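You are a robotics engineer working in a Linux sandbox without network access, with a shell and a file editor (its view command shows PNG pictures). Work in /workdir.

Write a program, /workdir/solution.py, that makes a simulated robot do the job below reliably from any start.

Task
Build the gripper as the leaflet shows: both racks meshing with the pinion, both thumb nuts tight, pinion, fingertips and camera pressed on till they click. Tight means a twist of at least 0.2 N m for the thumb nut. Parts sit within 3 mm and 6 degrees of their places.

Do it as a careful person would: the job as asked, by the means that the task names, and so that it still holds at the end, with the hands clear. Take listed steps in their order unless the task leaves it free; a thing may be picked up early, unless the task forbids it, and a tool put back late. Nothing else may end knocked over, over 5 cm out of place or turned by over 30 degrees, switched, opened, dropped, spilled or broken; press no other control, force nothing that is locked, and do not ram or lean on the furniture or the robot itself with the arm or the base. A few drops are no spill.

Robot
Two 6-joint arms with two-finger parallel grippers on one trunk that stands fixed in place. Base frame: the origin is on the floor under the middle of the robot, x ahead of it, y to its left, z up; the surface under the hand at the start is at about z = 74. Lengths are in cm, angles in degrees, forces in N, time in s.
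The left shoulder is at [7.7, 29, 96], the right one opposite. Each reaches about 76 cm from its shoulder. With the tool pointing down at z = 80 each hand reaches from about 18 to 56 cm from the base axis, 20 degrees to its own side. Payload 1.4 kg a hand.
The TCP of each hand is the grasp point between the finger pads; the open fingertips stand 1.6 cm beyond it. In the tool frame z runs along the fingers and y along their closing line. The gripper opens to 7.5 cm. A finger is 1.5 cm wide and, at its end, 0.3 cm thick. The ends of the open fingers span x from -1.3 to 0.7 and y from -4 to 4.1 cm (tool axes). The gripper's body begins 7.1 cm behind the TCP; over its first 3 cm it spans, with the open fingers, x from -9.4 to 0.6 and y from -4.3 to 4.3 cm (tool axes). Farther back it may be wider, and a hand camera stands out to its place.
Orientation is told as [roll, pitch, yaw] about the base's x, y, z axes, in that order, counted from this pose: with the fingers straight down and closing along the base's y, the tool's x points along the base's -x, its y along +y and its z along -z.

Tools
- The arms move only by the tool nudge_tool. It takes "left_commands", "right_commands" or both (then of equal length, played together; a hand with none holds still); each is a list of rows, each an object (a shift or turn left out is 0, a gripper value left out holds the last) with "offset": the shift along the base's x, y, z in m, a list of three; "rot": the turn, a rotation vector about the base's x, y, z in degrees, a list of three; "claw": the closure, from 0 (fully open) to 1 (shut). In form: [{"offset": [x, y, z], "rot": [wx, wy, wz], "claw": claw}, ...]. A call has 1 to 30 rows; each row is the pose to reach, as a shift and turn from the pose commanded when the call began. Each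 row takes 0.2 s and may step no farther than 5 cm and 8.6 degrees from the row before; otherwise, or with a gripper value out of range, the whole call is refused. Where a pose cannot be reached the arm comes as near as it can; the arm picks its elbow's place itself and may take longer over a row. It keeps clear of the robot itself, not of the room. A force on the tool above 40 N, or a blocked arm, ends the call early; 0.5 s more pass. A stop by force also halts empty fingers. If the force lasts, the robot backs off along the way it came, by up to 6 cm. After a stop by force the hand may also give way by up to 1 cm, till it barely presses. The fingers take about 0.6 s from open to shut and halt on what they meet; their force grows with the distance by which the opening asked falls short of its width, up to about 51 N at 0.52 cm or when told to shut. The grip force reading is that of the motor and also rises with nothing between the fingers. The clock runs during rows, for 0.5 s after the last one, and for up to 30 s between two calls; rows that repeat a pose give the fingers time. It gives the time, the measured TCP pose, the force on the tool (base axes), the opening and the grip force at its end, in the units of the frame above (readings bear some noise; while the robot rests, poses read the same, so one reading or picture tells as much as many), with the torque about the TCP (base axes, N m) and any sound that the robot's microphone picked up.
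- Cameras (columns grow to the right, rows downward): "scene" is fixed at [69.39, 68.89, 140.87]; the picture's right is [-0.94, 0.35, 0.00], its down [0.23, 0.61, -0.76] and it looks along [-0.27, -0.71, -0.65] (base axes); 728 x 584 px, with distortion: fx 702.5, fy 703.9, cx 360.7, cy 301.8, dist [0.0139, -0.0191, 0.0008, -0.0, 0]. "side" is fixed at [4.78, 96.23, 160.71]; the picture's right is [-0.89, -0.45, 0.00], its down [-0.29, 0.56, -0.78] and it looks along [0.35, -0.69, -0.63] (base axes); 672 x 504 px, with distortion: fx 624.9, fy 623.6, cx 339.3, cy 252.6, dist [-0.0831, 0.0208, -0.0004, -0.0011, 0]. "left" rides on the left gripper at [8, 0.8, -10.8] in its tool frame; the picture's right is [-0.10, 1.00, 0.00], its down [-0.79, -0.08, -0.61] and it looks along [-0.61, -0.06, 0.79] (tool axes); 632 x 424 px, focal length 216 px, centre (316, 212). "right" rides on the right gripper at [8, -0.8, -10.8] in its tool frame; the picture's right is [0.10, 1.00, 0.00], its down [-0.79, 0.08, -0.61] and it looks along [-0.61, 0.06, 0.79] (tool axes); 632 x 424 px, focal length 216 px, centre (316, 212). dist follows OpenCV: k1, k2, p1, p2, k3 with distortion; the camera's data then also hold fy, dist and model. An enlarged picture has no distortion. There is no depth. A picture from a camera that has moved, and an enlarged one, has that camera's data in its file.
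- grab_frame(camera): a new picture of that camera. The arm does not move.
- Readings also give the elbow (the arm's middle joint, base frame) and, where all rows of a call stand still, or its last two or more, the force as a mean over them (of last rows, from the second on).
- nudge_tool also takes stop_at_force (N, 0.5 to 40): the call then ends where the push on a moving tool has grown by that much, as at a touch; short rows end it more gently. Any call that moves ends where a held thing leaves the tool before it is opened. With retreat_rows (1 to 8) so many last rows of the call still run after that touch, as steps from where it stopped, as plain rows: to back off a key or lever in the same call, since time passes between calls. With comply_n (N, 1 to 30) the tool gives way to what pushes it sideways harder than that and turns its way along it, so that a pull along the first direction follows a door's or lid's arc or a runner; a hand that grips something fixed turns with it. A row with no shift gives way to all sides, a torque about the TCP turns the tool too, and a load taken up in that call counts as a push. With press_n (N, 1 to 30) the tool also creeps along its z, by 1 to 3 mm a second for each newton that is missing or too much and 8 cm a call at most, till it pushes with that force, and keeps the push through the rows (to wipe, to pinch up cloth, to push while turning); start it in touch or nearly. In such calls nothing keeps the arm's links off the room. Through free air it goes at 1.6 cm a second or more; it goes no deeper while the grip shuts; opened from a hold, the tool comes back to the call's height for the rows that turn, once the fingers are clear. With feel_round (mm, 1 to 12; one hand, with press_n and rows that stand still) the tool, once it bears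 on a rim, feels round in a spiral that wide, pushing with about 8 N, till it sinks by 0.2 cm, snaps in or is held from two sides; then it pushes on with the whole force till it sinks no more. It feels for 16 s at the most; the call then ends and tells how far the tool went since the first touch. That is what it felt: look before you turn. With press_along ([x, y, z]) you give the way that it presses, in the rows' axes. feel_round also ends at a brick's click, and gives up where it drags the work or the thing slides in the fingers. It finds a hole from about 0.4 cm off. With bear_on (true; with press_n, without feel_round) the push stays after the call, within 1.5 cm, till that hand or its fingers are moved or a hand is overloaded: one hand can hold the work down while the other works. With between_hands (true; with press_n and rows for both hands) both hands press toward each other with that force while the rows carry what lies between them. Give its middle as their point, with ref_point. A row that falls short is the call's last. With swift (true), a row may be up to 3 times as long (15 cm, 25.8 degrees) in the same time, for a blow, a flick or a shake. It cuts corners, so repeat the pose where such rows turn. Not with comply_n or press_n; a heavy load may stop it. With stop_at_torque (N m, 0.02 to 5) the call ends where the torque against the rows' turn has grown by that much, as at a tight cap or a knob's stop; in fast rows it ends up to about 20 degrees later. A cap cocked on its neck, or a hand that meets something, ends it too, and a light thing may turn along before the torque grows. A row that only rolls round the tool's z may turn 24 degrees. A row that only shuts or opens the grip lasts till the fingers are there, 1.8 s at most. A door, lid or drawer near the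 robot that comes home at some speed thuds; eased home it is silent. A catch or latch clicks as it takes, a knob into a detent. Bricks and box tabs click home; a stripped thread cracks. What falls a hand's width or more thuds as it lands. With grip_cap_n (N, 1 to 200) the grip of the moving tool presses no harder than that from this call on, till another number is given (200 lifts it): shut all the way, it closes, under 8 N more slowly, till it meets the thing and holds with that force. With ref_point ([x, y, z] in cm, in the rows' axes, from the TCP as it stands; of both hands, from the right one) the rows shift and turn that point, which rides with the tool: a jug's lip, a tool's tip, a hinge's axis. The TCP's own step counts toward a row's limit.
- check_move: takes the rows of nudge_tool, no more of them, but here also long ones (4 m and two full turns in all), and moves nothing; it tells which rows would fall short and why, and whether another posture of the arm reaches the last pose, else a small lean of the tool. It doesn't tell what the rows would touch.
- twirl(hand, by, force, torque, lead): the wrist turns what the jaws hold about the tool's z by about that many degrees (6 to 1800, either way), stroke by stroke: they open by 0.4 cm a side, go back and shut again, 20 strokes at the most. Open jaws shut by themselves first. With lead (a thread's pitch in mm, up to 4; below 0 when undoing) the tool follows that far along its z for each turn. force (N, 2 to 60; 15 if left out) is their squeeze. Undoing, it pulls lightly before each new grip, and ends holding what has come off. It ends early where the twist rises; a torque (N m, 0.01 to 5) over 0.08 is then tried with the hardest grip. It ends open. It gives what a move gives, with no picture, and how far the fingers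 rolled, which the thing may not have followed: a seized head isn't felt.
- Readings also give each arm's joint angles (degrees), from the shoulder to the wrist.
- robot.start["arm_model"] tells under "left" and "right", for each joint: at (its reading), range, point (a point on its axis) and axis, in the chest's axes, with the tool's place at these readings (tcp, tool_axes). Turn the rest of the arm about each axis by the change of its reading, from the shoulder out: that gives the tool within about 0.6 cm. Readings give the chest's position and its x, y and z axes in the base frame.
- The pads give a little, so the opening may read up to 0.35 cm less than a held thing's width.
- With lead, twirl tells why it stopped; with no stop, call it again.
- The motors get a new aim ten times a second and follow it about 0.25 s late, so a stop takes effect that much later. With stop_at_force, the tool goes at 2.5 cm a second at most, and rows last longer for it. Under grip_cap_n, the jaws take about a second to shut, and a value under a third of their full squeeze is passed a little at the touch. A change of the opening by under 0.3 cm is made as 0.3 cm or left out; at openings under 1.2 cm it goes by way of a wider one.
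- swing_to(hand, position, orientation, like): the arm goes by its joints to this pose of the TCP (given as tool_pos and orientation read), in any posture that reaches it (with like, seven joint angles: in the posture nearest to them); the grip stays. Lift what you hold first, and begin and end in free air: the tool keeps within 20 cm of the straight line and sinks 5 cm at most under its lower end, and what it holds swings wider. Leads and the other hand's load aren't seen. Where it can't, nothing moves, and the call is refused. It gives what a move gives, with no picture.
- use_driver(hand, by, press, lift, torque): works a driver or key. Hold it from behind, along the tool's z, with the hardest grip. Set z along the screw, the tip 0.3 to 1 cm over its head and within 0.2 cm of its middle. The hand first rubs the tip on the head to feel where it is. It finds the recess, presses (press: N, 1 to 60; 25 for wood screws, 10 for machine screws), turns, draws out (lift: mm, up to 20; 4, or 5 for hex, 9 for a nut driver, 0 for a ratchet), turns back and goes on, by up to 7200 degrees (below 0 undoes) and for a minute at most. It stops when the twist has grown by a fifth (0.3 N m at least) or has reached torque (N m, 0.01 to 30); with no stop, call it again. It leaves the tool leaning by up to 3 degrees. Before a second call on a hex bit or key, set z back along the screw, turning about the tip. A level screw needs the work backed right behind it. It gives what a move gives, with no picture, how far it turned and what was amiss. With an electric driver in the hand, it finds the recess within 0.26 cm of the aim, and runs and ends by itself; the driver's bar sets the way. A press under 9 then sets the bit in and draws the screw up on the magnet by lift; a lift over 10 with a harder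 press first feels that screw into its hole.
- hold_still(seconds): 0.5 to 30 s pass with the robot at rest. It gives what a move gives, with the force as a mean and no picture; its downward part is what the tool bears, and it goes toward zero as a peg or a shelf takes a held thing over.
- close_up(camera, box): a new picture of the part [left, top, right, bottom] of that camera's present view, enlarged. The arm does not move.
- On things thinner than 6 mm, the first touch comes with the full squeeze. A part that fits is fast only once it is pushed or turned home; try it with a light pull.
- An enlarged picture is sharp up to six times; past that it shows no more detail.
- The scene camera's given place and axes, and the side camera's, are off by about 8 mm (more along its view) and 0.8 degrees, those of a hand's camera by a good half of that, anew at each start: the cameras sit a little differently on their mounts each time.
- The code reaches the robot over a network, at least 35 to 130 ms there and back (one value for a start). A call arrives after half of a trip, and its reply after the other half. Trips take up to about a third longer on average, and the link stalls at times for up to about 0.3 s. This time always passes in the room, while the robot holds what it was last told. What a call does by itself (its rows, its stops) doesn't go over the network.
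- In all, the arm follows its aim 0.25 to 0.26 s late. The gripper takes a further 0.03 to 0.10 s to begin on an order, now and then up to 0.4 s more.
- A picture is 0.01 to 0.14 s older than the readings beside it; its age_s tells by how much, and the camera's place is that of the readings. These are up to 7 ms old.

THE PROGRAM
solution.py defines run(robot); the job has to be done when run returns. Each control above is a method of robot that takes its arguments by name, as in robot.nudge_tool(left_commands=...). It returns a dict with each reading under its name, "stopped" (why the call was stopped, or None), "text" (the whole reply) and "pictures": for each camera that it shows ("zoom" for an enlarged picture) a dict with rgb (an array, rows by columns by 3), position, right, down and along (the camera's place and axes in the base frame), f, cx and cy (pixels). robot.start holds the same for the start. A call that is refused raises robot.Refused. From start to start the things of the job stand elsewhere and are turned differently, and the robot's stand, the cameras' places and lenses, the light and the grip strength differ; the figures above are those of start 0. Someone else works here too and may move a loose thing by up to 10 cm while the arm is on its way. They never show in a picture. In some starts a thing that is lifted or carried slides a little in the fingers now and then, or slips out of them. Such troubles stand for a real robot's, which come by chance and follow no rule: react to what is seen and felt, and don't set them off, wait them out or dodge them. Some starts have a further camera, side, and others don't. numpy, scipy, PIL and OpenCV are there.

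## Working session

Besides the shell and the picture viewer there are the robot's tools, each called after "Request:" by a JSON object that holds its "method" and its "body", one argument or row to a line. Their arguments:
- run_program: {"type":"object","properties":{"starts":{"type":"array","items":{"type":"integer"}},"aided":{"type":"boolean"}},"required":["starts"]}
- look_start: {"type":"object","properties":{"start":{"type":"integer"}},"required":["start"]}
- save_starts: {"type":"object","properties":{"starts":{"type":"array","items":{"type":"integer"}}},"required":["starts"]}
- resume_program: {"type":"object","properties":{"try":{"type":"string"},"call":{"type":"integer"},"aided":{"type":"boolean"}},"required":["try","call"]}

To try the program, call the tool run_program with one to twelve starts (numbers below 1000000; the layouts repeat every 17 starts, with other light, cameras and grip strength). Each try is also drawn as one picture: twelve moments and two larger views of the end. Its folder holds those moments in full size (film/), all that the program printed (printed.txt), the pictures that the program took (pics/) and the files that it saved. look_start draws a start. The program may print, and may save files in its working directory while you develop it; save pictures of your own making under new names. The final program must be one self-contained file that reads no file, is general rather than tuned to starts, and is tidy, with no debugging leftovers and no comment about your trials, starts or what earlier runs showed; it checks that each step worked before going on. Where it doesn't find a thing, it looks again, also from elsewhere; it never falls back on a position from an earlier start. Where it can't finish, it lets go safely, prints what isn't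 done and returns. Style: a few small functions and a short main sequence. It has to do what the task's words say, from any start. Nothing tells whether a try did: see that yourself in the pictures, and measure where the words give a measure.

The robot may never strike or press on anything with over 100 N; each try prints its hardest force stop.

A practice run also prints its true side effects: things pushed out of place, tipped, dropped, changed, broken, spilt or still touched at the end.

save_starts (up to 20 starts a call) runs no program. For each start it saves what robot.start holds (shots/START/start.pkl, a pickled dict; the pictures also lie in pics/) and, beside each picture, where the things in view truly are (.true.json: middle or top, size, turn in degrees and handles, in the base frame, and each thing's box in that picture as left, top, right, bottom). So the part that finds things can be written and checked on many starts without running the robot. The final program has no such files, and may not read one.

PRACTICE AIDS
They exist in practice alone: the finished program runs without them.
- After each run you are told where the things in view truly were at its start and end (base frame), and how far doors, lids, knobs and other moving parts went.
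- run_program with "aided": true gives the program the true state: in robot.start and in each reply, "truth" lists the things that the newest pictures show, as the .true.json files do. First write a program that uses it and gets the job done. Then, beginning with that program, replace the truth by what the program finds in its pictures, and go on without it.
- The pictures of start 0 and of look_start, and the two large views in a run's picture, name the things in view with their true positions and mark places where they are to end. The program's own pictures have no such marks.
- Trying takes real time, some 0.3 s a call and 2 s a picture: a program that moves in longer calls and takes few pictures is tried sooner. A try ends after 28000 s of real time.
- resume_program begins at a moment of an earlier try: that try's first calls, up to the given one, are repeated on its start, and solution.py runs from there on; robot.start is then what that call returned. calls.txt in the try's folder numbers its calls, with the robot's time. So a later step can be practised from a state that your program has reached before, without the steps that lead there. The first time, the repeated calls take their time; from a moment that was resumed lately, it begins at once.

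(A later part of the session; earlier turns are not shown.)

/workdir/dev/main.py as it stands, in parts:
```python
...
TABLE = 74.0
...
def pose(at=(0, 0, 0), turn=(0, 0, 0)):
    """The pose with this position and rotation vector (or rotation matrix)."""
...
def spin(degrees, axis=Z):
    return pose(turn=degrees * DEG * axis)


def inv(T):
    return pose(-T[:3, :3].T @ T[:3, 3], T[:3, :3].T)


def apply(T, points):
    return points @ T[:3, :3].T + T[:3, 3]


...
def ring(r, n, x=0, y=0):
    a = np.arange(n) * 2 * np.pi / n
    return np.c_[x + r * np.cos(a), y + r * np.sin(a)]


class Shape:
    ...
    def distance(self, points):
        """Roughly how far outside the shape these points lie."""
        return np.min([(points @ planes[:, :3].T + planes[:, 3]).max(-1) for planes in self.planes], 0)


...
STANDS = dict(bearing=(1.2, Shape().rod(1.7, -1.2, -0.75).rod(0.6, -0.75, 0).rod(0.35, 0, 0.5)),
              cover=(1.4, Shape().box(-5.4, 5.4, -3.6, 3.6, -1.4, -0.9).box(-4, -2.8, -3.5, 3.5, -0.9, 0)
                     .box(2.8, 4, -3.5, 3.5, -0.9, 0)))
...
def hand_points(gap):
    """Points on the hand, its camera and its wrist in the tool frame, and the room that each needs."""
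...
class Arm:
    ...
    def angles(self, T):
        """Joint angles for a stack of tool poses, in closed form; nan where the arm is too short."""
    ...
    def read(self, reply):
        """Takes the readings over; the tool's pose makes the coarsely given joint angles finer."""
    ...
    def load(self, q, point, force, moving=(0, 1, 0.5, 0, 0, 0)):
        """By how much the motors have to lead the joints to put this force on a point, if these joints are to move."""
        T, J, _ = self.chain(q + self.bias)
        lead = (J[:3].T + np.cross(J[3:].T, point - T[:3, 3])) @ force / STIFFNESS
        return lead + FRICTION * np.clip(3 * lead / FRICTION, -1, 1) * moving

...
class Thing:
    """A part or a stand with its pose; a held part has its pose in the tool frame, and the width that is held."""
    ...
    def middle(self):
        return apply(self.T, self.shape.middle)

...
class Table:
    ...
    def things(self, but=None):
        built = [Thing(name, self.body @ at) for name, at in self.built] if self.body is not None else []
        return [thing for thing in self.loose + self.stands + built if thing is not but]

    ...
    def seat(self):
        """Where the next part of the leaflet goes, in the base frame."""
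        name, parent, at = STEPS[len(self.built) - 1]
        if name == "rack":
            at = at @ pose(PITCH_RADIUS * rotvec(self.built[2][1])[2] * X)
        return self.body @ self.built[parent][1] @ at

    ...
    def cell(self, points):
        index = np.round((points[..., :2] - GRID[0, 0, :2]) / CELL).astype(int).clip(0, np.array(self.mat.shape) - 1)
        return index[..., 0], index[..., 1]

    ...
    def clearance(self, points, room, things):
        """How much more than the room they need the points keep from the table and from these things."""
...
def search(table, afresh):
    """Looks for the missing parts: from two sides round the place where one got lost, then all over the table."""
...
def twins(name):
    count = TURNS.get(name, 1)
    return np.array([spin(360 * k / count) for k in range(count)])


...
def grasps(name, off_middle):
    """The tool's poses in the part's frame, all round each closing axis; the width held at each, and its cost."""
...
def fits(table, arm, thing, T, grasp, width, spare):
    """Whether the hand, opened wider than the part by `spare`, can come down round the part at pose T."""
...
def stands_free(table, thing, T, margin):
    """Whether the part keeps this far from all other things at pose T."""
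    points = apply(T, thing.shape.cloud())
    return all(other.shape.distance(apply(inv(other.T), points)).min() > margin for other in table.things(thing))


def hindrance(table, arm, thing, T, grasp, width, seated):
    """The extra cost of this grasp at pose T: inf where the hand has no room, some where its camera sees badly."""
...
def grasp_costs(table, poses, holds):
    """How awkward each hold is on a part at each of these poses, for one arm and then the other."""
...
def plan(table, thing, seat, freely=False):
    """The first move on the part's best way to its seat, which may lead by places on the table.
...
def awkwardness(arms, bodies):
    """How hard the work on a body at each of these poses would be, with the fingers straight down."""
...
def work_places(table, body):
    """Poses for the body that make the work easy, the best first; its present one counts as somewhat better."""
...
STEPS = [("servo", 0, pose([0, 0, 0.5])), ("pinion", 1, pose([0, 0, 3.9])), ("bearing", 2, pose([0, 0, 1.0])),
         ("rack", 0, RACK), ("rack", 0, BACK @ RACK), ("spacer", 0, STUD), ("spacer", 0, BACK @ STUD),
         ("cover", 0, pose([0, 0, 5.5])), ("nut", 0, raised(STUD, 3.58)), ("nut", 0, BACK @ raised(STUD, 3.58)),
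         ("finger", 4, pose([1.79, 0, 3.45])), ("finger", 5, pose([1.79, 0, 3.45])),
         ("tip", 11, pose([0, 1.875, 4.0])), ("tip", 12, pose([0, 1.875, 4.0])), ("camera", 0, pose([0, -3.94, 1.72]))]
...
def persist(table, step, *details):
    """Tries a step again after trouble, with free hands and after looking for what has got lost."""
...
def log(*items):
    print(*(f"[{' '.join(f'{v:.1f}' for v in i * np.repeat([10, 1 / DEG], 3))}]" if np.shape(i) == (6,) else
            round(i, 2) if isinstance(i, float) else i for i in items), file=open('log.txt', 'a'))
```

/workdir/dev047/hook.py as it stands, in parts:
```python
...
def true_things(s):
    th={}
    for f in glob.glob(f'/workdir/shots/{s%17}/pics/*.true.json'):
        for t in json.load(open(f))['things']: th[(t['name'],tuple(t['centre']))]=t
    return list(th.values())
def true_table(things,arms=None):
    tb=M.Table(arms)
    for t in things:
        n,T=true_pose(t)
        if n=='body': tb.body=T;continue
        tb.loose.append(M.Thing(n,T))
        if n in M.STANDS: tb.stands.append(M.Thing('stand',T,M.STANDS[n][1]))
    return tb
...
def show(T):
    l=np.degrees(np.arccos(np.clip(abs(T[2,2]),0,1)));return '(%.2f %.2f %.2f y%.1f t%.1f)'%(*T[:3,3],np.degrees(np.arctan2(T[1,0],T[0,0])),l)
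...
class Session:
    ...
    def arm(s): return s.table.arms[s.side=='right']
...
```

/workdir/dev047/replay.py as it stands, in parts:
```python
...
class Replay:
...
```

```bash
cd /workdir && ls runs/048_start106/*.pkl | tail -3; cat dev047/t98.py | head -40; cat dev/t_plan.py; ls runs/048_start106/pics | tail -12
```

```text
runs/048_start106/8begin_480.pkl
runs/048_start106/9begin_535.pkl
runs/048_start106/start.pkl
from hook import *
import re
n,tb,_=pickle.load(open(glob.glob('/workdir/runs/047_start98/10begin*')[0],'rb'))
a=tb.arms[0];print(np.degrees(a.limits).T,np.degrees(a.bias))
P,room=M.hand_points(2.4)
for q in ([48.7,24.4,148.4,-10.6,137.7,63.2],[48.1,21.6,149,-10.8,138.1,60.4],[47.9,17.9,150.1,-8.3,141.7,62.6],[48.3,16.2,151.8,-8.5,144.1,65.5]):
    q=np.radians(q)
    for b in (0,a.bias):
        T,J,piv=a.chain(q+b);W=M.apply(T,P);k=M.off_board(W).argmin()
        print(T[:3,3],'board %.1f'%M.off_board(W).min(),P[k],W[k],'posts',(M.cdist(W[:,:2],M.POSTS[:,:2])-M.POSTS[:,2]).min(0),'room %.1f'%a.room(q))
    print(piv.round(1).tolist());print(M.apply(M.inv(T),piv).round(1).tolist())
from hook import *
from main import *
for s in map(int,sys.argv[1:]):
    arms=[Arm(Fake(s),h) for h in('left','right')];tb=true_table(true_things(s),arms);t0=time.time()
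    if os.path.exists(f'/workdir/data/s{s}.pkl'):
        S=pickle.load(open(f'/workdir/data/s{s}.pkl','rb'));P=[]
        for w in S['wide']:
            p=Picture(w['pic']);p.camera=inv(S['D'])@p.camera;p.blockers=[(jaws_shape(7.5),inv(S['D'])@w['tool'],.04)];P.append(p)
        tb.chart(P)
    body=Thing('body',tb.body);tb.body=None;tb.loose.append(body);o=['%.1f %s'%(awkwardness(arms,body.T[None])[0],show(body.T))]
    for k,T in zip(range(6),work_places(tb,body)):
        if np.all(T==body.T): o.append('stay');break
        try: plan(tb,body,T);o.append('-> %d %.1f %s n%d'%(k,awkwardness(arms,T[None])[0],show(T),plan.info[1]));body.T=T;break
        except Trouble: pass
    else: o.append('STUCK')
    tb.loose.remove(body);tb.body=body.T;print(s,*o,'%.0fs'%(time.time()-t0));o=[]
    for name,_,_ in STEPS:
        th=min((t for t in tb.loose if t.name==name),key=lambda t:np.linalg.norm(t.middle-tb.body[:3,3]))
        try:
            arm,T,g,w,goal,last=plan(tb,th,tb.seat());o.append('%s %d:%.0f'%(name[:3],plan.info[1],plan.info[0]-4*plan.info[1])+(' L%d'%(-np.sign((goal@g)[2,0])*np.degrees(np.arccos(-(goal@g)[2,2].clip(-1,1)))) if name=='cover' else ''))
        except Trouble: o.append('%s FAIL(%.0f,%.0f)'%(name,*th.middle[:2]))
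        tb.loose.remove(th);tb.built.append((name,inv(tb.body)@tb.seat()))
    print('   ',', '.join(o),'%.0fs'%(time.time()-t0))
925_zoom.json
925_zoom.png
942_zoom.json
942_zoom.png
954_zoom.json
954_zoom.png
966_zoom.json
966_zoom.png
980_zoom.json
980_zoom.png
992_zoom.json
992_zoom.png
```

View /workdir/runs/048_start106/film.png

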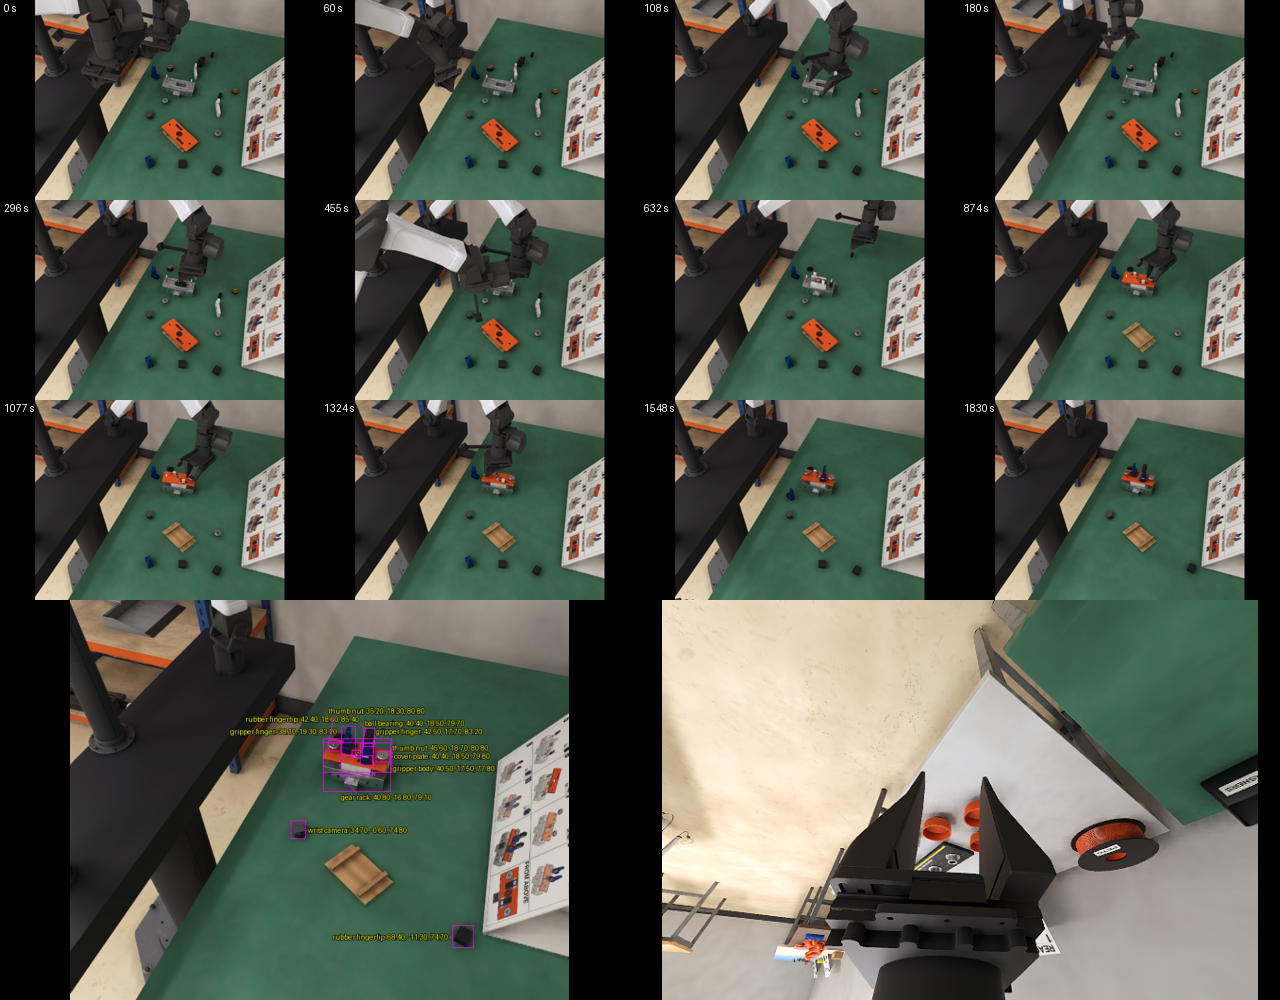

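```bash
cd /workdir/dev && cat hook.py | head -80; cat > t106.py <<'E'
from hook import *
from main import *
n,tb,_=pickle.load(open(glob.glob('/workdir/runs/048_start106/14begin*')[0],'rb'))
th=[t for t in tb.loose if t.name=='tip'][0]
print(show(th.T), th.middle, th.T.round(2))
th.T=pose([69,-11.1,th.middle[2]])@spin(141+177)@pose(-th.middle)@th.T
print(th.middle)
for fr in (False,True):
    holds,widths,extra=grasps('tip',fr)
    poses=th.T@twins('tip')
    cost=grasp_costs(tb,poses,holds)
    print(fr,np.isfinite(cost).sum())
    for tw,g in np.argwhere(np.isfinite(cost))[:40]:
        a,h=divmod(g,len(holds));arm=tb.arms[a];T=poses[tw]@holds[h]
        pts,room=hand_points(widths[h]+1.6)
        W=apply(T,pts)
        print(arm.side,widths[h],'lean %.0f'%np.degrees(np.arccos(-T[2,2])),'cost %.1f'%cost[tw,g],fits(tb,arm,th,poses[tw],holds[h],widths[h],1.6),'clr %.1f'%tb.clearance(W,room,tb.things(th)),np.degrees(arm.angles(T)).round())
i,j=tb.cell(np.array([69,-11.]))
np.set_printoptions(linewidth=250)
print(tb.heights[i-14:i+14:2,j-20:j+20:2].round())
E
python3 t106.py
```

```text
"""development wrapper: records pictures, prints, and draws overlays"""
import sys,pickle,time,cv2,numpy as np,os
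import main as M
np.set_printoptions(precision=2,suppress=True,linewidth=200)
NAMES={'gripper body':'body','servo':'servo','ball bearing':'bearing','cover plate':'cover','gear rack':'rack','black spacer':'spacer','gripper finger':'finger','brass pinion':'pinion','thumb nut':'nut','rubber fingertip':'tip','wrist camera':'camera'}
def draw(pic,items,gamma=.7,k=1,crop=False,text=''):
    im=cv2.resize((255*(pic.rgb[...,::-1]/255.)**gamma).astype(np.uint8),None,fx=k,fy=k,interpolation=cv2.INTER_CUBIC);U=[np.zeros((0,2))]
    for i,(shape,T) in enumerate(items):
        P,uv,N=pic.edges(shape,T,[(s,t,.02) for j,(s,t) in enumerate(items) if j!=i]);U.append(uv)
        if not len(P): continue
        d,w=pic.steps(uv,N,2)
        for p,ok in zip((uv+.5)*k-.5,(np.abs(d)<1.3)&(w>0)): cv2.circle(im,tuple(np.round(p*16).astype(int)),10,(0,255,255) if ok else (255,0,255),-1,cv2.LINE_AA,4)
    U=np.vstack(U)*k
    if crop and len(U): a=np.maximum(U.min(0)-25,0).astype(int);b=(U.max(0)+25).astype(int);im=im[a[1]:b[1],a[0]:b[0]].copy()
    cv2.putText(im,text,(3,14),0,.45,(255,255,255),1,cv2.LINE_AA);return im
def pack(pic): return dict(rgb=pic.rgb,f=pic.f,cx=pic.centre[0]+.5,cy=pic.centre[1]+.5,right=pic.camera[:3,0],down=pic.camera[:3,1],along=pic.camera[:3,2],position=pic.camera[:3,3])
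import json,glob
def true_pose(t):
    n=NAMES[t['name']];yaw=t['yaw']+dict(rack=180,finger=180,tip=255).get(n,0)
    R=M.spin(yaw)
    if t['tilt']>45 or (n in('tip','camera') and t['foot_top_z'][1]-t['foot_top_z'][0]<2): R=R@(M.spin(90,M.Y) if n=='tip' else M.spin(90,M.X))
    return n,M.raised(M.laid(n,R,np.array(t['centre'][:2])),t['foot_top_z'][0]-74)
def true_things(s):
    th={}
    for f in glob.glob(f'/workdir/shots/{s%17}/pics/*.true.json'):
        for t in json.load(open(f))['things']: th[(t['name'],tuple(t['centre']))]=t
    return list(th.values())
def true_table(things,arms=None):
    tb=M.Table(arms)
    for t in things:
        n,T=true_pose(t)
        if n=='body': tb.body=T;continue
        tb.loose.append(M.Thing(n,T))
        if n in M.STANDS: tb.stands.append(M.Thing('stand',T,M.STANDS[n][1]))
    return tb
class Fake:
    def __init__(s,n): s.start=pickle.load(open(f'/workdir/shots/{n}/start.pkl','rb'))
def show(T):
    l=np.degrees(np.arccos(np.clip(abs(T[2,2]),0,1)));return '(%.2f %.2f %.2f y%.1f t%.1f)'%(*T[:3,3],np.degrees(np.arctan2(T[1,0],T[0,0])),l)
def err(e): return '[%.1f %.1f %.1f mm|%.1f %.1f %.1f]'%(*(e[:3]*10),*np.degrees(e[3:]))
import copy
class Proxy:
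    "counts calls, keeps the last truth"
    def __init__(s,robot,n=0): s._r=robot;s.start=robot.start;s.n=n;s.truth=robot.start.get('truth',[]);s.last=robot.start;s.pics=0;s.limit=3300
    def __getattr__(s,k):
        if k.startswith('_'): raise AttributeError(k)
        f=getattr(s._r,k)
        if isinstance(f,type): return f
        def g(**a):
            s.n+=1
            if s.n>s.limit: raise RuntimeError('dev abort')
            r=f(**a);s.last=r if 't' in r else s.last;s.pics+=k in('close_up','grab_frame')
            if r.get('truth'): s.truth=r['truth']
            with open('replies.txt','a') as o: o.write(f"#{s.n} {k} {({x:y for x,y in a.items() if 'commands' not in x})} rows={len(a.get('left_commands',a.get('right_commands',[])))}\n{r['text']}\n")
            if r.get('stopped') or r.get('heard'): M.log('#%d'%s.n,'stopped:',r.get('stopped'),'heard:',r.get('heard'))
            return r
        return g
def save(fn,robot,state):
    for a in state['arms']: a.robot=None
    pickle.dump((robot.n,state),open(fn,'wb'))
    for a in state['arms']: a.robot=robot
    print('saved',fn,'call',robot.n)
def load(fn,robot):
    n,state=pickle.load(open(fn,'rb'));robot=Proxy(robot,n)
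    for a in state['arms']: a.robot=robot
    return robot,state
def start_no(): return int(os.getcwd().split('start')[-1].split('_')[0])
FITS=[]
_fit=M.fit
def fit(pictures,shapes,T,*a,**k):
    r=_fit(pictures,shapes,T,*a,**k)
    for p in pictures:
        same=[i for i,f in enumerate(FITS) if f[0] is p and f[1][0][0] is shapes[0][0]]
        if not same: FITS.append((p,shapes,r[0],r[1],p.camera));del FITS[:-12]
        elif r[1]>FITS[same[0]][3]: FITS[same[0]]=(p,shapes,r[0],r[1],p.camera)
    return r
KEEP=[False];M.fit=fit
def sheet(fn='fits.png',n=4,w=380,sel=slice(None)):
    from plot import grid
    ims=[]
(64.27 -14.58 74.75 y-145.7 t89.8) [ 64.57 -13.37  74.75] [[ -0.    -0.97   0.24  64.27]
 [ -0.     0.24   0.97 -14.58]
 [ -1.     0.    -0.    74.75]
 [  0.     0.     0.     1.  ]]
[ 69.   -11.1   74.75]
False 2
right 2.28 lean 50 cost 2.8 True clr 0.2 [ 13.  70.  57.   6.  74. -13.]
right 2.28 lean 50 cost 2.8 True clr 0.2 [ 13.  70.  57.   6.  74. -13.]
True 6
right 2.28 lean 50 cost 2.8 True clr 0.2 [ 13.  70.  57.   6.  74. -13.]
right 2.28 lean 50 cost 2.8 True clr 0.6 [ 13.  71.  55.   7.  74. -13.]
right 2.28 lean 50 cost 2.8 True clr 0.6 [ 13.  69.  59.   5.  73. -13.]
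right 2.28 lean 50 cost 2.8 True clr 0.2 [ 13.  70.  57.   6.  74. -13.]
right 2.28 lean 50 cost 2.8 True clr 0.6 [ 13.  71.  55.   7.  74. -13.]
right 2.28 lean 50 cost 2.8 True clr 0.6 [ 13.  69.  59.   5.  73. -13.]
[[ 0.  0.  0.  0.  0.  0.  0.  0.  0.  0.  0.  0.  0.  0.  0.  0.  0.  0.  0.  0.]
 [ 0.  0.  0.  0.  0.  0.  0.  0.  0.  0.  0.  0.  0.  0.  0.  0.  0.  0.  0.  0.]
 [ 0.  0.  0.  0.  0.  0.  0.  0.  0.  0.  0.  0.  0.  0.  0.  0.  0.  0.  0.  0.]
 [ 0.  0.  0.  0.  0.  0.  0.  0.  0.  0.  0.  0.  0.  0.  0.  0.  0.  0.  0.  0.]
 [ 0.  0.  0.  0.  0.  0.  0.  0.  0.  0.  0.  0.  0.  0.  0.  0.  0.  0.  0.  0.]
 [ 0.  0.  0.  0.  0.  0.  0.  0.  0.  0.  0.  0.  0.  0.  0.  0.  0.  0.  0.  0.]
 [ 0.  0.  0.  0.  0.  0.  0.  0.  0.  0.  0.  0.  0.  0.  0.  0.  0.  0.  0.  0.]
 [ 0.  0.  0.  0.  0.  0.  0.  0.  0.  0.  0.  0.  0.  0.  0.  0.  0.  0.  0.  0.]
 [ 0.  0.  0.  0.  0.  0.  0.  0.  0.  0.  0.  0.  0.  0.  0.  1.  1.  2.  2.  2.]
 [ 0.  0.  0.  0.  0.  0.  0.  0.  0.  0.  0.  0.  1.  2.  2.  3.  4.  5.  5.  5.]
 [ 0.  0.  0.  0.  0.  0.  0.  0.  0.  0.  0.  0.  1.  4.  5.  6.  6.  7.  7.  7.]
 [ 0.  0.  0.  0.  0.  0.  0.  0.  0.  0.  0.  0.  2.  4.  6.  8.  8.  9. 10. 10.]
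 [ 0.  0.  0.  0.  0.  0.  0.  0.  0.  0.  0.  0.  2.  5.  7. 10. 11. 12. 12. 12.]
 [ 0.  0.  0.  0.  0.  0.  0.  0.  0.  0.  0.  0.  2.  5.  7. 10. 12. 14. 14. 14.]]
```

```bash
cd /workdir && for f in runs/04[0-8]_start*/log.txt; do grep -B2 -A4 "is not where it was" $f | grep -v "^--" | awk -v f=$f '/^==/{if(!a)a=$0; else if(!b) b=$0} /TROUBLE/{t=$3} END{if(t)print f, t, "|", a, "|", b}' | sed 's/runs.//; s/.log.txt//; s/lean[^|]*//g'; done
```

```text
042_start36 is | == tip left 3 w 2.28 at [18. -5. 75.] | == tip right 3 w 2.28 at [18. -4. 75.] 
042_start44 tip | == tip left 3 w 2.28 at [20. -2. 75.] | == tip left 3 w 2.28 at [29. -0. 75.] 
042_start47 tip | == spacer right 1 w 1.4 at [33. -4. 75.] | == spacer right 1 w 1.4 at [28. -3. 75.] 
042_start48 cover | == cover left 1 w 5.8 at [49.  8. 76.] | == cover right 1 w 5.8 at [49.  7. 76.] 
042_start50 camera | == camera right 1 w 2.2 at [33. 28. 75.] | == camera left 2 w 2.2 at [33. 29. 75.] 
043_start33 pinion | == pinion left 2 w 2.7 at [54.  7. 75.] | == pinion left 1 w 2.7 at [57. 12. 75.] 
043_start53 tip | == tip right 3 w 2.28 at [18. -5. 75.] | == tip left 3 w 2.28 at [18. -5. 75.] 
043_start56 camera | == camera left 2 w 2.2 at [64. 30. 75.] | == camera left 2 w 2.2 at [57. 29. 75.] 
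043_start57 tip | == tip left 3 w 2.28 at [53.  7. 75.] | == tip left 3 w 2.28 at [57. 16. 75.] 
043_start60 camera | == tip left 2 w 2.28 at [34. 30. 75.] | == tip left 2 w 2.28 at [35. 22. 75.] 
045_start66 pinion | == pinion right 2 w 2.67 at [41.  1. 75.] | == pinion left 2 w 2.67 at [41.  1. 75.] 
045_start67 pinion | == pinion left 2 w 2.7 at [54.  7. 75.] | 
045_start72 bearing | == bearing left 2 w 2.2 at [35. 26. 75.] | == bearing left 2 w 2.2 at [34. 26. 75.] 
045_start74 pinion | == pinion left 1 w 2.7 at [60. 19. 75.] | 
045_start76 camera | == camera left 3 w 2.2 at [39. 17. 75.] | == camera left 2 w 2.2 at [35. 13. 75.] 
045_start77 pinion | == pinion left 2 w 2.67 at [34. 22. 75.] | 
046_start83 spacer | == spacer left 1 w 1.4 at [36. 36. 75.] | == spacer left 1 w 1.4 at [33. 28. 75.] 
047_start100 tip | == tip right 3 w 2.28 at [ 49. -19.  75.] | == tip right 3 w 2.28 at [ 52. -24.  75.] 
047_start101 tip | == tip left 2 w 2.28 at [ 33. -28.  75.] | == tip right 3 w 2.28 at [ 38. -26.  75.] 
047_start91 pinion | == pinion left 1 w 2.7 at [60. 19. 75.] | == pinion left 1 w 2.7 at [50. 22. 75.] 
047_start94 spacer | == spacer left 1 w 1.4 at [43. 26. 75.] | == spacer left 1 w 1.4 at [47. 17. 75.] 
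047_start95 spacer | == spacer right 1 w 1.4 at [18. 16. 75.] | == spacer left 1 w 1.4 at [19.  7. 75.] 
048_start103 camera | == camera left 2 w 2.2 at [57. 36. 75.] | == camera left 2 w 2.2 at [58. 31. 75.] 
048_start106 is | == tip right 3 w 2.5 at [ 65. -13.  75.] | 
048_start108 tip | == tip left 3 w 2.28 at [53.  7. 75.] | == tip left 3 w 2.28 at [56. 15. 75.] 
048_start111 camera | == camera left 2 w 2.2 at [49. 37. 75.] | == camera left 1 w 2.2 at [45. 32. 75.] 
```

```bash
cd /workdir/dev && cat > t_moved.py <<'E'
from hook import *
from main import *
import main
seed=int(sys.argv[1]);N=int(sys.argv[2]);rng=np.random.default_rng(seed)
runs=sorted(glob.glob('/workdir/runs/04[78]_start*'))
bad=[];tot=Counter();t0=time.time()
def first_ok(tb,th):
    "cheap test: is there any first grasp"
    for fr in (False,True):
        holds,widths,extra=grasps(th.name,fr);poses=th.T@twins(th.name);cost=grasp_costs(tb,poses,holds)
        idx=np.argwhere(np.isfinite(cost));idx=idx[np.argsort(cost[np.isfinite(cost)])]
        for tw,g in idx[:300]:
            a,h=divmod(g,len(holds))
            if fits(tb,tb.arms[a],th,poses[tw],holds[h],widths[h],1.6): return True
    return False
n=0
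while n<N:
    r=rng.choice(runs);k=rng.choice([2,2,6,7,9,10,13,13,14,14,15,15])
    f=glob.glob(f'{r}/{k}begin*')
    if not f: continue
    _,tb,_=pickle.load(open(f[0],'rb'));name=STEPS[k-1][0]
    c=[t for t in tb.loose if t.name==name]
    if not c: continue
    th=min(c,key=lambda t:np.linalg.norm(t.middle-tb.seat()[:3,3]))
    a=rng.uniform(0,2*np.pi);d=rng.uniform(4,10);m=th.middle;to=m+d*np.array([np.cos(a),np.sin(a),0])
    th.T=pose(to)@spin(rng.uniform(-60,60))@pose(-m)@th.T
    if not(17<to[0]<70) or not stands_free(tb,th,th.T,1.5) or tb.heights[tb.cell(to+ring(3,8)@np.eye(3)[:2])].max()>0: continue
    n+=1;tot[name]+=1
    if not first_ok(tb,th):
        near=min((o.shape.distance(apply(inv(o.T),th.middle[None]))[0],o.name) for o in tb.things(th))
        print(r[-12:],k,name,to.round(),'near %.1f %s'%near,flush=True);bad.append((f[0],th.T,name,[t for t in tb.loose].index(th)))
print(tot,len(bad),'%.0fs'%(time.time()-t0));pickle.dump(bad,open(f'moved{seed}.pkl','wb'))
E
(OMP_NUM_THREADS=1 timeout 500 python3 t_moved.py 1 1200 > m1.txt &  OMP_NUM_THREADS=1 timeout 500 python3 t_moved.py 2 1200 > m2.txt; wait); cat m1.txt m2.txt
```

```text
048_start108 9 nut [65. -3. 75.] near 3.4 finger
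/047_start95 14 tip [ 18. -10.  75.] near 8.8 body
Counter({'tip': 425, 'spacer': 206, 'camera': 196, 'nut': 194, 'pinion': 179}) 2 24s
/047_start95 13 tip [18. -8. 75.] near 5.5 tip
048_start112 14 tip [23. -8. 75.] near 4.0 body
048_start106 14 tip [65. -4. 75.] near 7.6 stand
/047_start95 14 tip [ 22. -11.  75.] near 5.1 body
Counter({'tip': 373, 'spacer': 254, 'camera': 204, 'nut': 188, 'pinion': 181}) 4 26s
```

```bash
cd /workdir/dev && cat > t106.py <<'E'
from hook import *
from main import *
n,tb,_=pickle.load(open(glob.glob('/workdir/runs/048_start106/14begin*')[0],'rb'))
th=[t for t in tb.loose if t.name=='tip'][0];T0=th.T;m=th.middle
for dy in (-6,-3,0,3,6):
  for sh in (0,1):
    th.T=pose([69,-11.1,m[2]-.25*sh])@spin(141+177+dy)@pose(-m)@T0
    t0=time.time()
    try: r=plan(tb,th,tb.seat());print(dy,sh,'ok',plan.info,r[0].side,r[3],show(r[1]@r[2]),'%.1fs'%(time.time()-t0))
    except Trouble as e: print(dy,sh,e,'%.1fs'%(time.time()-t0))
E
python3 t106.py; cat ../dev047/rec.py | head -40; sed -n 1,60p ../dev047/replay.py
```

```text
-6 0 ok (np.float64(22.10145806790037), 3, 11) right 2.28 (68.19 -11.54 75.65 y-152.1 t49.8) 2.1s
-6 1 ok (np.float64(26.101458067900374), 3, 13) right 2.28 (68.47 -11.38 75.79 y-152.1 t49.8) 4.6s
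-3 0 ok (np.float64(22.10145806790037), 3, 11) right 2.28 (68.21 -11.58 75.65 y-149.1 t49.8) 2.0s
-3 1 ok (np.float64(26.101458067900374), 3, 13) right 2.28 (68.49 -11.41 75.79 y-149.1 t49.8) 3.6s
0 0 ok (np.float64(22.10145806790037), 3, 11) right 2.28 (68.24 -11.62 75.65 y-146.1 t49.8) 1.9s
0 1 ok (np.float64(26.101458067900374), 3, 13) right 2.28 (68.51 -11.44 75.79 y-146.1 t49.8) 4.4s
3 0 ok (np.float64(22.10145806790037), 3, 11) right 2.28 (68.27 -11.66 75.65 y-143.1 t49.8) 2.1s
3 1 ok (np.float64(26.101458067900374), 3, 13) right 2.28 (68.53 -11.46 75.79 y-143.1 t49.8) 4.5s
6 0 ok (np.float64(22.10145806790037), 3, 11) right 2.28 (68.30 -11.69 75.65 y-140.1 t49.8) 1.7s
6 1 ok (np.float64(26.101458067900374), 3, 13) right 2.28 (68.54 -11.49 75.79 y-140.1 t49.8) 3.9s
"replays recorded runs and dumps what recognise saw"
import sys
src=open('replay.py').read().split("measure=M.measure")[0]
exec(src)
rec=M.recognise
def rec2(p,point,names,blockers=(),stands=(),fallen=False,loose=.4):
    r=rec(p,point,names,blockers,stands,fallen,loose)
    OUT.append(dict(kind='rec',run=run,call=R.n,names=names,file=p.file,camera=p.camera,tool=p.tool,gap=p.gap,point=point,blockers=thin(blockers),out=[(e,t.name,t.T) for e,t in r[:30]]));return r
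M.recognise=rec2
loc=M.locate
def loc2(table,arm,thing,slide):
    T0=thing.T.copy();b=thin(table.blockers(thing.middle))
    try: loc(table,arm,thing,slide)
    finally:
        p=LAST[0];l=[x for x in LOG if x[0]=='pick'][-1]
        OUT.append(dict(kind='pick',run=run,call=R.n,name=thing.name,file=p.file,camera=p.camera,tool=p.tool,gap=p.gap,T=T0,slide=slide,blockers=b,out=(thing.T.copy(),l[1],l[2])))
M.locate=loc2
ch=M.check_hold
def ch2(arm,others=(),blockers=()):
    T0=arm.held.T.copy();n=R.n
    try: ch(arm,others,blockers)
    finally:
        if R.n>n:
            p=LAST[0];l=[x for x in LOG if x[0]=='held'][-1]
            OUT.append(dict(kind='hold',run=run,call=R.n,name=arm.held.name,width=arm.held.width,file=p.file,camera=p.camera,tool=p.tool,gap=p.gap,T=p.tool@T0,blockers=thin(blockers),others=[(o.file,o.camera) for o in others],out=(p.tool@arm.held.T,l[3]),first=l[2]))
M.check_hold=ch2
for a in sys.argv[1:]:
    run,steps=a.split(':');steps=[int(x) for x in steps.split(',')]
    R=Replay(run);OUT.clear()
    for fn in sorted(glob.glob(R.dir+'/*begin*.pkl'),key=lambda f:int(os.path.basename(f).split('begin')[0])):
        if int(os.path.basename(fn).split('begin')[0]) not in steps: continue
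        R.n,tb,_=pickle.load(open(fn,'rb'))
        for a in tb.arms: a.robot=R;a.reply={}
        try: M.persist(tb,M.build_in)
        except (End,M.Trouble) as e: print(run,os.path.basename(fn),repr(e))
    pickle.dump(OUT,open(f'/workdir/data/seen_{run}.pkl','wb'));print(run,len(OUT),flush=True)
"replays recorded runs step by step and dumps what pick and check_hold saw"
from hook import *
import re
class End(Exception): pass
class Replay:
    class Refused(Exception): pass
    def __init__(s,run):
        s.dir='/workdir/runs/'+run;s.calls={};fs=sorted((f for f in glob.glob(s.dir+'/pics/*.png') if not os.path.basename(f).startswith('000')),key=lambda f:int(os.path.basename(f).split('_')[0]));k=0
        for b in re.split(r'(?m)^#(?=\d+ )',open(s.dir+'/replies.txt').read())[1:]:
            h,t=b.split('\n',1);n,name=h.split()[:2];r=dict(text=t,stopped=None)
            for l in t.split('\n'):
                if l.startswith('stopped'): r['stopped']=l
                elif ': ' in l:
                    a,v=l.split(': ',1)
                    try: r[a]=json.loads(v)
                    except Exception: r[a]=v
            if name in('close_up','grab_frame'): r['file']=fs[k];k+=1
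            s.calls[int(n)]=name,r
    def __getattr__(s,k):
        def g(**a):
            s.n+=1
            if s.n not in s.calls: raise s.Refused()
            name,r=s.calls[s.n]
            if name!=k: raise End((s.n,name,k))
            if 'file' in r:
                d=json.load(open(r['file'][:-3]+'json'));d['rgb']=cv2.imread(r['file'])[...,::-1].copy();s.file=r['file']
                return dict(r,pictures={'zoom':d,a['camera']:d})
            return r
        return g
def thin(b): return [(next((n for n,x in M.SHAPES.items() if x is sh),None),T,m) for sh,T,m in b]
OUT=[];look=M.Arm.look;LOG=[]
def look2(arm,*a,**k):
    p=look(arm,*a,**k);p.file=R.file;p.gap=arm.gap;p.tool=arm.tool();LAST[0]=p;return p
LAST=[None];M.Arm.look=look2;M.log=lambda *a:LOG.append(a)
measure=M.measure
def measure2(arm,shapes,T,spread,slide=0.,blockers=()):
    r=measure(arm,shapes,T,spread,slide,blockers);p=LAST[0]
    OUT.append(dict(kind='pick',run=run,call=R.n,name=thin([(shapes[0][0],0,0)])[0][0],file=p.file,camera=p.camera,tool=p.tool,gap=p.gap,T=T,spread=spread,slide=slide,blockers=thin(blockers),out=r));return r
M.measure=measure2;ch=M.check_hold
def ch2(arm,others=(),blockers=()):
    T0=arm.held.T.copy();n=R.n
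    try: ch(arm,others,blockers)
    finally:
        if R.n>n:
            p=LAST[0];l=[x for x in LOG if x[0]=='held'][-1]
            OUT.append(dict(kind='hold',run=run,call=R.n,name=arm.held.name,width=arm.held.width,file=p.file,camera=p.camera,tool=p.tool,gap=p.gap,T=p.tool@T0,blockers=thin(blockers),others=len(others),out=(p.tool@arm.held.T,l[3]),first=l[2]))
M.check_hold=ch2
for run in sys.argv[1:]:
    R=Replay(run);OUT.clear()
    for fn in sorted(glob.glob(R.dir+'/*begin*.pkl'),key=lambda f:int(os.path.basename(f).split('begin')[0])):
        R.n,tb,_=pickle.load(open(fn,'rb'))
        for a in tb.arms: a.robot=R;a.reply={}
        try: M.persist(tb,M.build_in)
        except (End,M.Trouble) as e: print(run,os.path.basename(fn),repr(e))
    pickle.dump(OUT,open(f'/workdir/data/seen_{run}.pkl','wb'));print(run,len(OUT),flush=True)
```

```bash
cd /workdir/dev && cat > rp.py <<'E'
"replay helper"
exec(open('/workdir/dev047/replay.py').read().split("def thin")[0])
E
cat > t106b.py <<'E'
exec(open('rp.py').read())
from main import *
R=Replay('048_start106');R.n,tb,_=pickle.load(open(glob.glob(R.dir+'/14begin*')[0],'rb'))
for a in tb.arms: a.robot=R;a.reply={}
pl=M.plan
def plan2(table,thing,seat,freely=False):
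    print('plan',freely,thing.middle,thing.T.round(2).tolist())
    if R.n>1305 and not freely:
        for a in tb.arms: a.robot=None;a.reply=None
        pickle.dump((tb,thing),open('c106.pkl','wb'));raise SystemExit
    return pl(table,thing,seat,freely)
M.plan=plan2
M.persist(tb,M.build_in)
E
python3 t106b.py; cd ..; python3 dev/pics.py 048_start106 3 1300-1312
```

```text
plan False [ 64.57 -13.37  74.75] [[-0.0, -0.97, 0.24, 64.27], [-0.0, 0.24, 0.97, -14.58], [-1.0, 0.0, -0.0, 74.75], [0.0, 0.0, 0.0, 1.0]]
plan False [ 69.02 -11.02  74.75] [[-0.0, 0.98, 0.2, 68.77], [0.0, -0.2, 0.98, -12.25], [1.0, 0.0, -0.0, 74.75], [0.0, 0.0, 0.0, 1.0]]
```

View /workdir/dev/m.png

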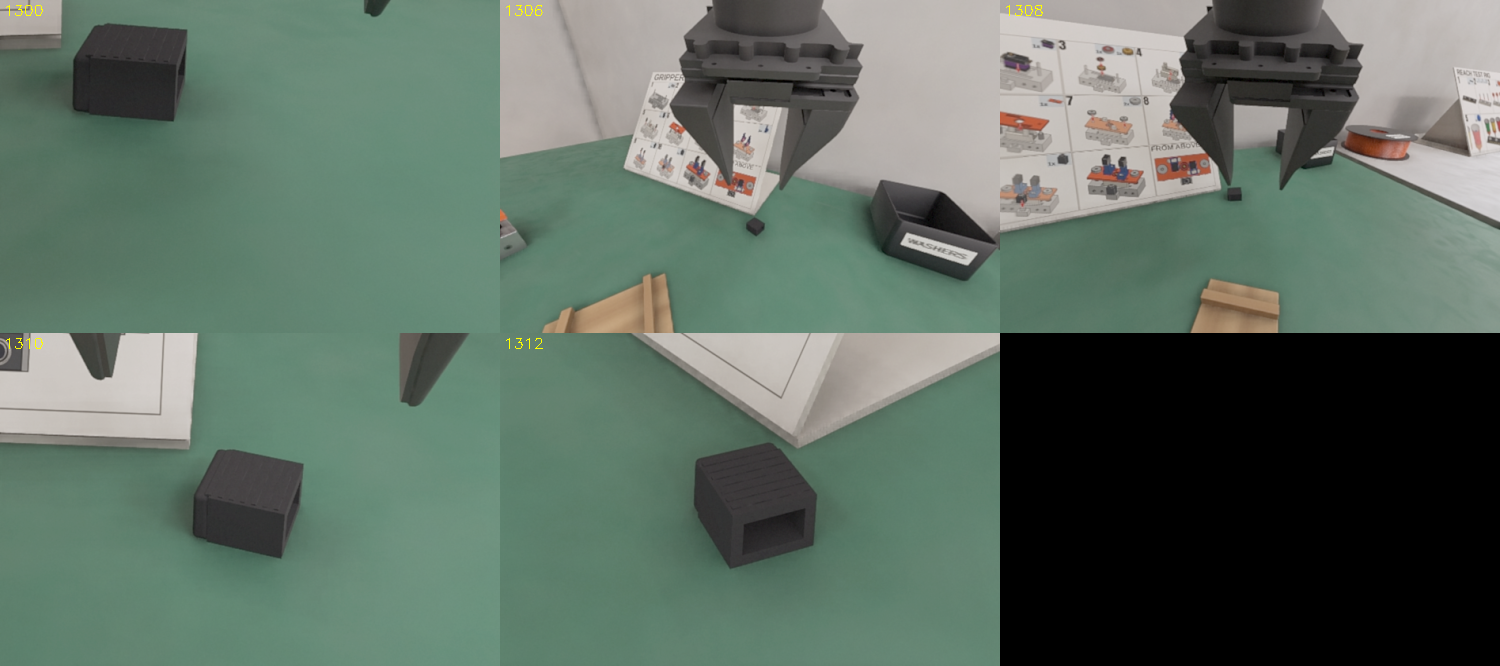

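```bash
cd /workdir/dev && cat > t106c.py <<'E'
from hook import *
from main import *
tb,th=pickle.load(open('c106.pkl','rb'))
for fr in (False,True):
    holds,widths,extra=grasps('tip',fr)
    poses=th.T@twins('tip')
    cost=grasp_costs(tb,poses,holds)
    print(fr,np.isfinite(cost).sum())
    for tw,g in np.argwhere(np.isfinite(cost))[:40]:
        a,h=divmod(g,len(holds));arm=tb.arms[a];T=poses[tw]@holds[h]
        pts,room=hand_points(widths[h]+1.6)
        W=apply(T,pts)
        print(arm.side,widths[h],'lean %.0f'%np.degrees(np.arccos(-T[2,2])),'cost %.1f'%cost[tw,g],fits(tb,arm,th,poses[tw],holds[h],widths[h],1.6),'clr %.1f'%tb.clearance(W,room,tb.things(th)),np.degrees(arm.angles(T)).round(), W[(W[:,2]-room-TABLE-tb.heights[tb.cell(W)]).argmin()])
E
python3 t106c.py
```

```text
False 2
right 2.5 lean 50 cost 3.3 False clr -0.6 [ 22.  74.  50.  13. 115.  24.] [69.19 -8.68 74.14]
right 2.5 lean 50 cost 3.3 False clr -0.6 [ 22.  74.  50.  13. 115.  24.] [69.19 -8.68 74.14]
True 6
right 2.5 lean 50 cost 3.3 False clr -0.6 [ 22.  74.  50.  13. 115.  24.] [69.19 -8.68 74.14]
right 2.5 lean 50 cost 3.3 False clr -0.2 [ 21.  74.  48.  15. 115.  24.] [69.51 -8.75 74.53]
right 2.5 lean 50 cost 3.4 False clr -0.3 [ 22.  72.  52.  12. 115.  24.] [68.82 -8.6  74.46]
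right 2.5 lean 50 cost 3.3 False clr -0.6 [ 22.  74.  50.  13. 115.  24.] [69.19 -8.68 74.14]
right 2.5 lean 50 cost 3.3 False clr -0.2 [ 21.  74.  48.  15. 115.  24.] [69.51 -8.75 74.53]
right 2.5 lean 50 cost 3.4 False clr -0.3 [ 22.  72.  52.  12. 115.  24.] [68.82 -8.6  74.46]
```

```bash
cd /workdir && cat > dev/slips.py <<'E'
import glob,re
for f in sorted(glob.glob('/workdir/runs/04[0-36-9]_start*/log.txt')):
    L=open(f).read().split('\n');rep=None
    for i,l in enumerate(L):
        if l.startswith('#') and 'held thing left' in l:
            n=int(l[1:].split()[0]);side='left' if '(left hand)' in l else 'right'
            prev=[x for x in L[:i] if x.startswith('==')][-1];nxt=[x for x in L[i:] if x.startswith('==')][:1]
            rep=rep or open(f.replace('log.txt','replies.txt')).read()
            b=re.search(r'(?ms)^#%d .*?(?=^#\d+ )'%n,rep).group(0);b0=[re.search(r'(?ms)^#%d .*?(?=^#\d+ )'%k,rep).group(0) for k in (n-1,n-2,n-3)]
            pos=re.search(side+r'_tool_pos: (.*)',b).group(1);p0=next(re.search(side+r'_tool_pos: (.*)',x).group(1) for x in b0 if 'tool_pos' in x)
            print(f.split('/')[-2],prev.split()[1],re.search(r'at \[[^]]*\]',prev).group(0),re.search(r'row \d+',l).group(0),re.search(r'rows=\d+',b).group(0),p0,'->',pos,'| next',nxt and nxt[0].split()[1]+' '+re.search(r'at \[[^]]*\]',nxt[0]).group(0), '| after',L[i-1][:25])
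E
python3 dev/slips.py; ls -d runs/04[0-36-9]_start* | wc -l
```

```text
042_start36 servo at [19. 18. 76.] row 7 rows=24 [19.56, 18.51, 81.79] -> [20.25, 18.33, 88.92] | next servo at [27. 27. 75.] | after held 0 0.63 0.63 [-0.3 -0
042_start46 servo at [49.  4. 76.] row 6 rows=24 [49.45, 1.5, 81.83] -> [49.28, 1.94, 92.61] | next servo at [35.  3. 75.] | after held 0 0.6 0.6 [0.4 0.1 -
043_start61 body at [33. 25. 78.] row 6 rows=6 [32.7, 27.7, 77.68] -> [32.71, 27.73, 81.19] | next body at [33. 25. 78.] | after settled [0.4 -0.9 0.7 -0.
043_start61 nut at [39. 14. 75.] row 6 rows=6 [38.15, 15.83, 75.61] -> [38.02, 15.89, 78.85] | next nut at [27. 15. 75.] | after settled [0.6 -0.7 1.1 -0.
043_start61 nut at [ 34. -27.  75.] row 10 rows=19 [35.06, -25.43, 79.53] -> [33.57, -17.74, 86.6] | next nut at [ 22. -11.  75.] | after held 0 0.65 0.65 [-0.0 0.
046_start79 servo at [68. -6. 76.] row 9 rows=27 [66.61, -5.02, 80.44] -> [63.01, -4.01, 84.74] | next servo at [49. -1. 75.] | after held 0 0.72 0.72 [-1.7 -0
046_start85 body at [50. 12. 78.] row 14 rows=16 [46.29, 15.32, 79.07] -> [41.92, 7.17, 79.88] | next body at [45.  8. 78.] | after held 0 0.76 0.76 [-0.7 0.
046_start85 nut at [63. -9. 75.] row 6 rows=6 [61.9, -5.78, 77.14] -> [61.86, -5.88, 80.08] | next nut at [61. -9. 75.] | after settled [-0.3 -0.6 -3.3 -
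047_start100 servo at [60. 23. 76.] row 6 rows=6 [59.07, 23.96, 78.54] -> [58.77, 23.97, 81.05] | next servo at [59. 26. 75.] | after settled [0.0 -0.5 -2.4 0.
047_start100 servo at [47.  9. 75.] row 8 rows=30 [46.49, 9.3, 79.47] -> [47.13, 5.05, 84.89] | next servo at [60. 20. 75.] | after held 0 0.55 0.55 [-0.6 0.
047_start98 nut at [37.  7. 75.] row 6 rows=19 [35.7, 7.9, 79.33] -> [36.42, 2.63, 83.09] | next nut at [32. 16. 75.] | after held 0 0.66 0.66 [-0.8 -0
048_start103 servo at [30. -3. 76.] row 6 rows=6 [30.57, -4.35, 78.92] -> [30.6, -4.32, 81.91] | next servo at [33. -3. 75.] | after settled [0.9 -0.0 -0.3 -0
048_start104 cover at [ 38. -13.  76.] row 6 rows=6 [36.81, -13.77, 76.73] -> [36.6, -13.84, 80.27] | next cover at [ 38. -14.  76.] | after settled [1.4 1.1 -1.0 0.0
048_start110 nut at [53. -9. 75.] row 16 rows=22 [52.89, -7.27, 79.33] -> [29.07, 2.37, 85.81] | next nut at [ 49. -28.  75.] | after held 0 0.59 0.59 [0.0 -0.
65
```

```bash
cd /workdir/dev && cat > t_fresh.py <<'E'
"planning chain on shuffled copies of the layouts"
from hook import *
from main import *
def first_ok(tb,th):
    for fr in (False,True):
        holds,widths,extra=grasps(th.name,fr);poses=th.T@twins(th.name);cost=grasp_costs(tb,poses,holds)
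        idx=np.argwhere(np.isfinite(cost));idx=idx[np.argsort(cost[np.isfinite(cost)])]
        for tw,g in idx[:400]:
            a,h=divmod(g,len(holds))
            if hindrance(tb,tb.arms[a],th,poses[tw],holds[h],widths[h],False)<np.inf: return True
    return False
def fresh(seed):
    rng=np.random.default_rng(seed)
    r=sorted(glob.glob('/workdir/runs/04[678]_start*'))[seed%36];s=int(r.split('start')[-1])
    _,old,_=pickle.load(open(glob.glob(r+'/1begin*')[0],'rb'))
    tb=true_table(true_things(s),old.arms);tb.mat,tb.heights=old.mat,old.heights
    body=Thing('body',tb.body);tb.body=None;tb.loose.append(body)
    for th in tb.loose:
        if th.name in STANDS: continue
        T0=th.T
        for _ in range(30):
            m=apply(T0,th.shape.middle);to=m+[*rng.uniform(-2,2,2),0];to[0]=np.clip(to[0],min(17.5,m[0]),max(69,m[0]))
            th.T=pose(to)@spin(rng.uniform(0,360))@pose(-m)@T0
            if stands_free(tb,th,th.T,2.0) and tb.heights[tb.cell(apply(th.T,th.shape.vertices))].max()==0: break
        else: th.T=T0
    return s,tb,body
if __name__=='__main__':
  for seed in range(int(sys.argv[1]),int(sys.argv[2])):
    t0=time.time();s,tb,body=fresh(seed);o=[]
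    for k,T in zip(range(6),work_places(tb,body)):
        if np.all(T==body.T): break
        try: plan(tb,body,T);body.T=T;break
        except Trouble: pass
    else: o.append('STUCK %s %.1f'%(show(body.T),awkwardness(tb.arms,body.T[None])[0]))
    tb.loose.remove(body);tb.body=body.T
    for name,_,_ in STEPS:
        th=min((t for t in tb.loose if t.name==name),key=lambda t:np.linalg.norm(t.middle-tb.body[:3,3]))
        if not first_ok(tb,th):
            near=min((o_.shape.distance(apply(inv(o_.T),th.middle[None]))[0],o_.name) for o_ in tb.things(th))
            o.append('%s FAIL(%.0f,%.0f) near %.1f %s'%(name,*th.middle[:2],*near));pickle.dump((tb,th),open(f'/workdir/data/fail_{seed}_{name}.pkl','wb'))
        tb.loose.remove(th);tb.built.append((name,inv(tb.body)@tb.seat()))
    print(seed,s%17,', '.join(o),'%.0fs'%(time.time()-t0),flush=True)
E
(OMP_NUM_THREADS=1 timeout 420 python3 t_fresh.py 0 100 > m1.txt 2>&1 &  OMP_NUM_THREADS=1 timeout 420 python3 t_fresh.py 100 200 > m2.txt 2>&1; wait); cat m1.txt m2.txt | wc -l; cat m1.txt m2.txt | grep -v "^[0-9]* [0-9]*  [0-9]*s"
```

```text
162
105 9 finger FAIL(64,10) near 10.1 stand 5s
169 1 tip FAIL(64,-5) near 12.5 stand 5s
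```

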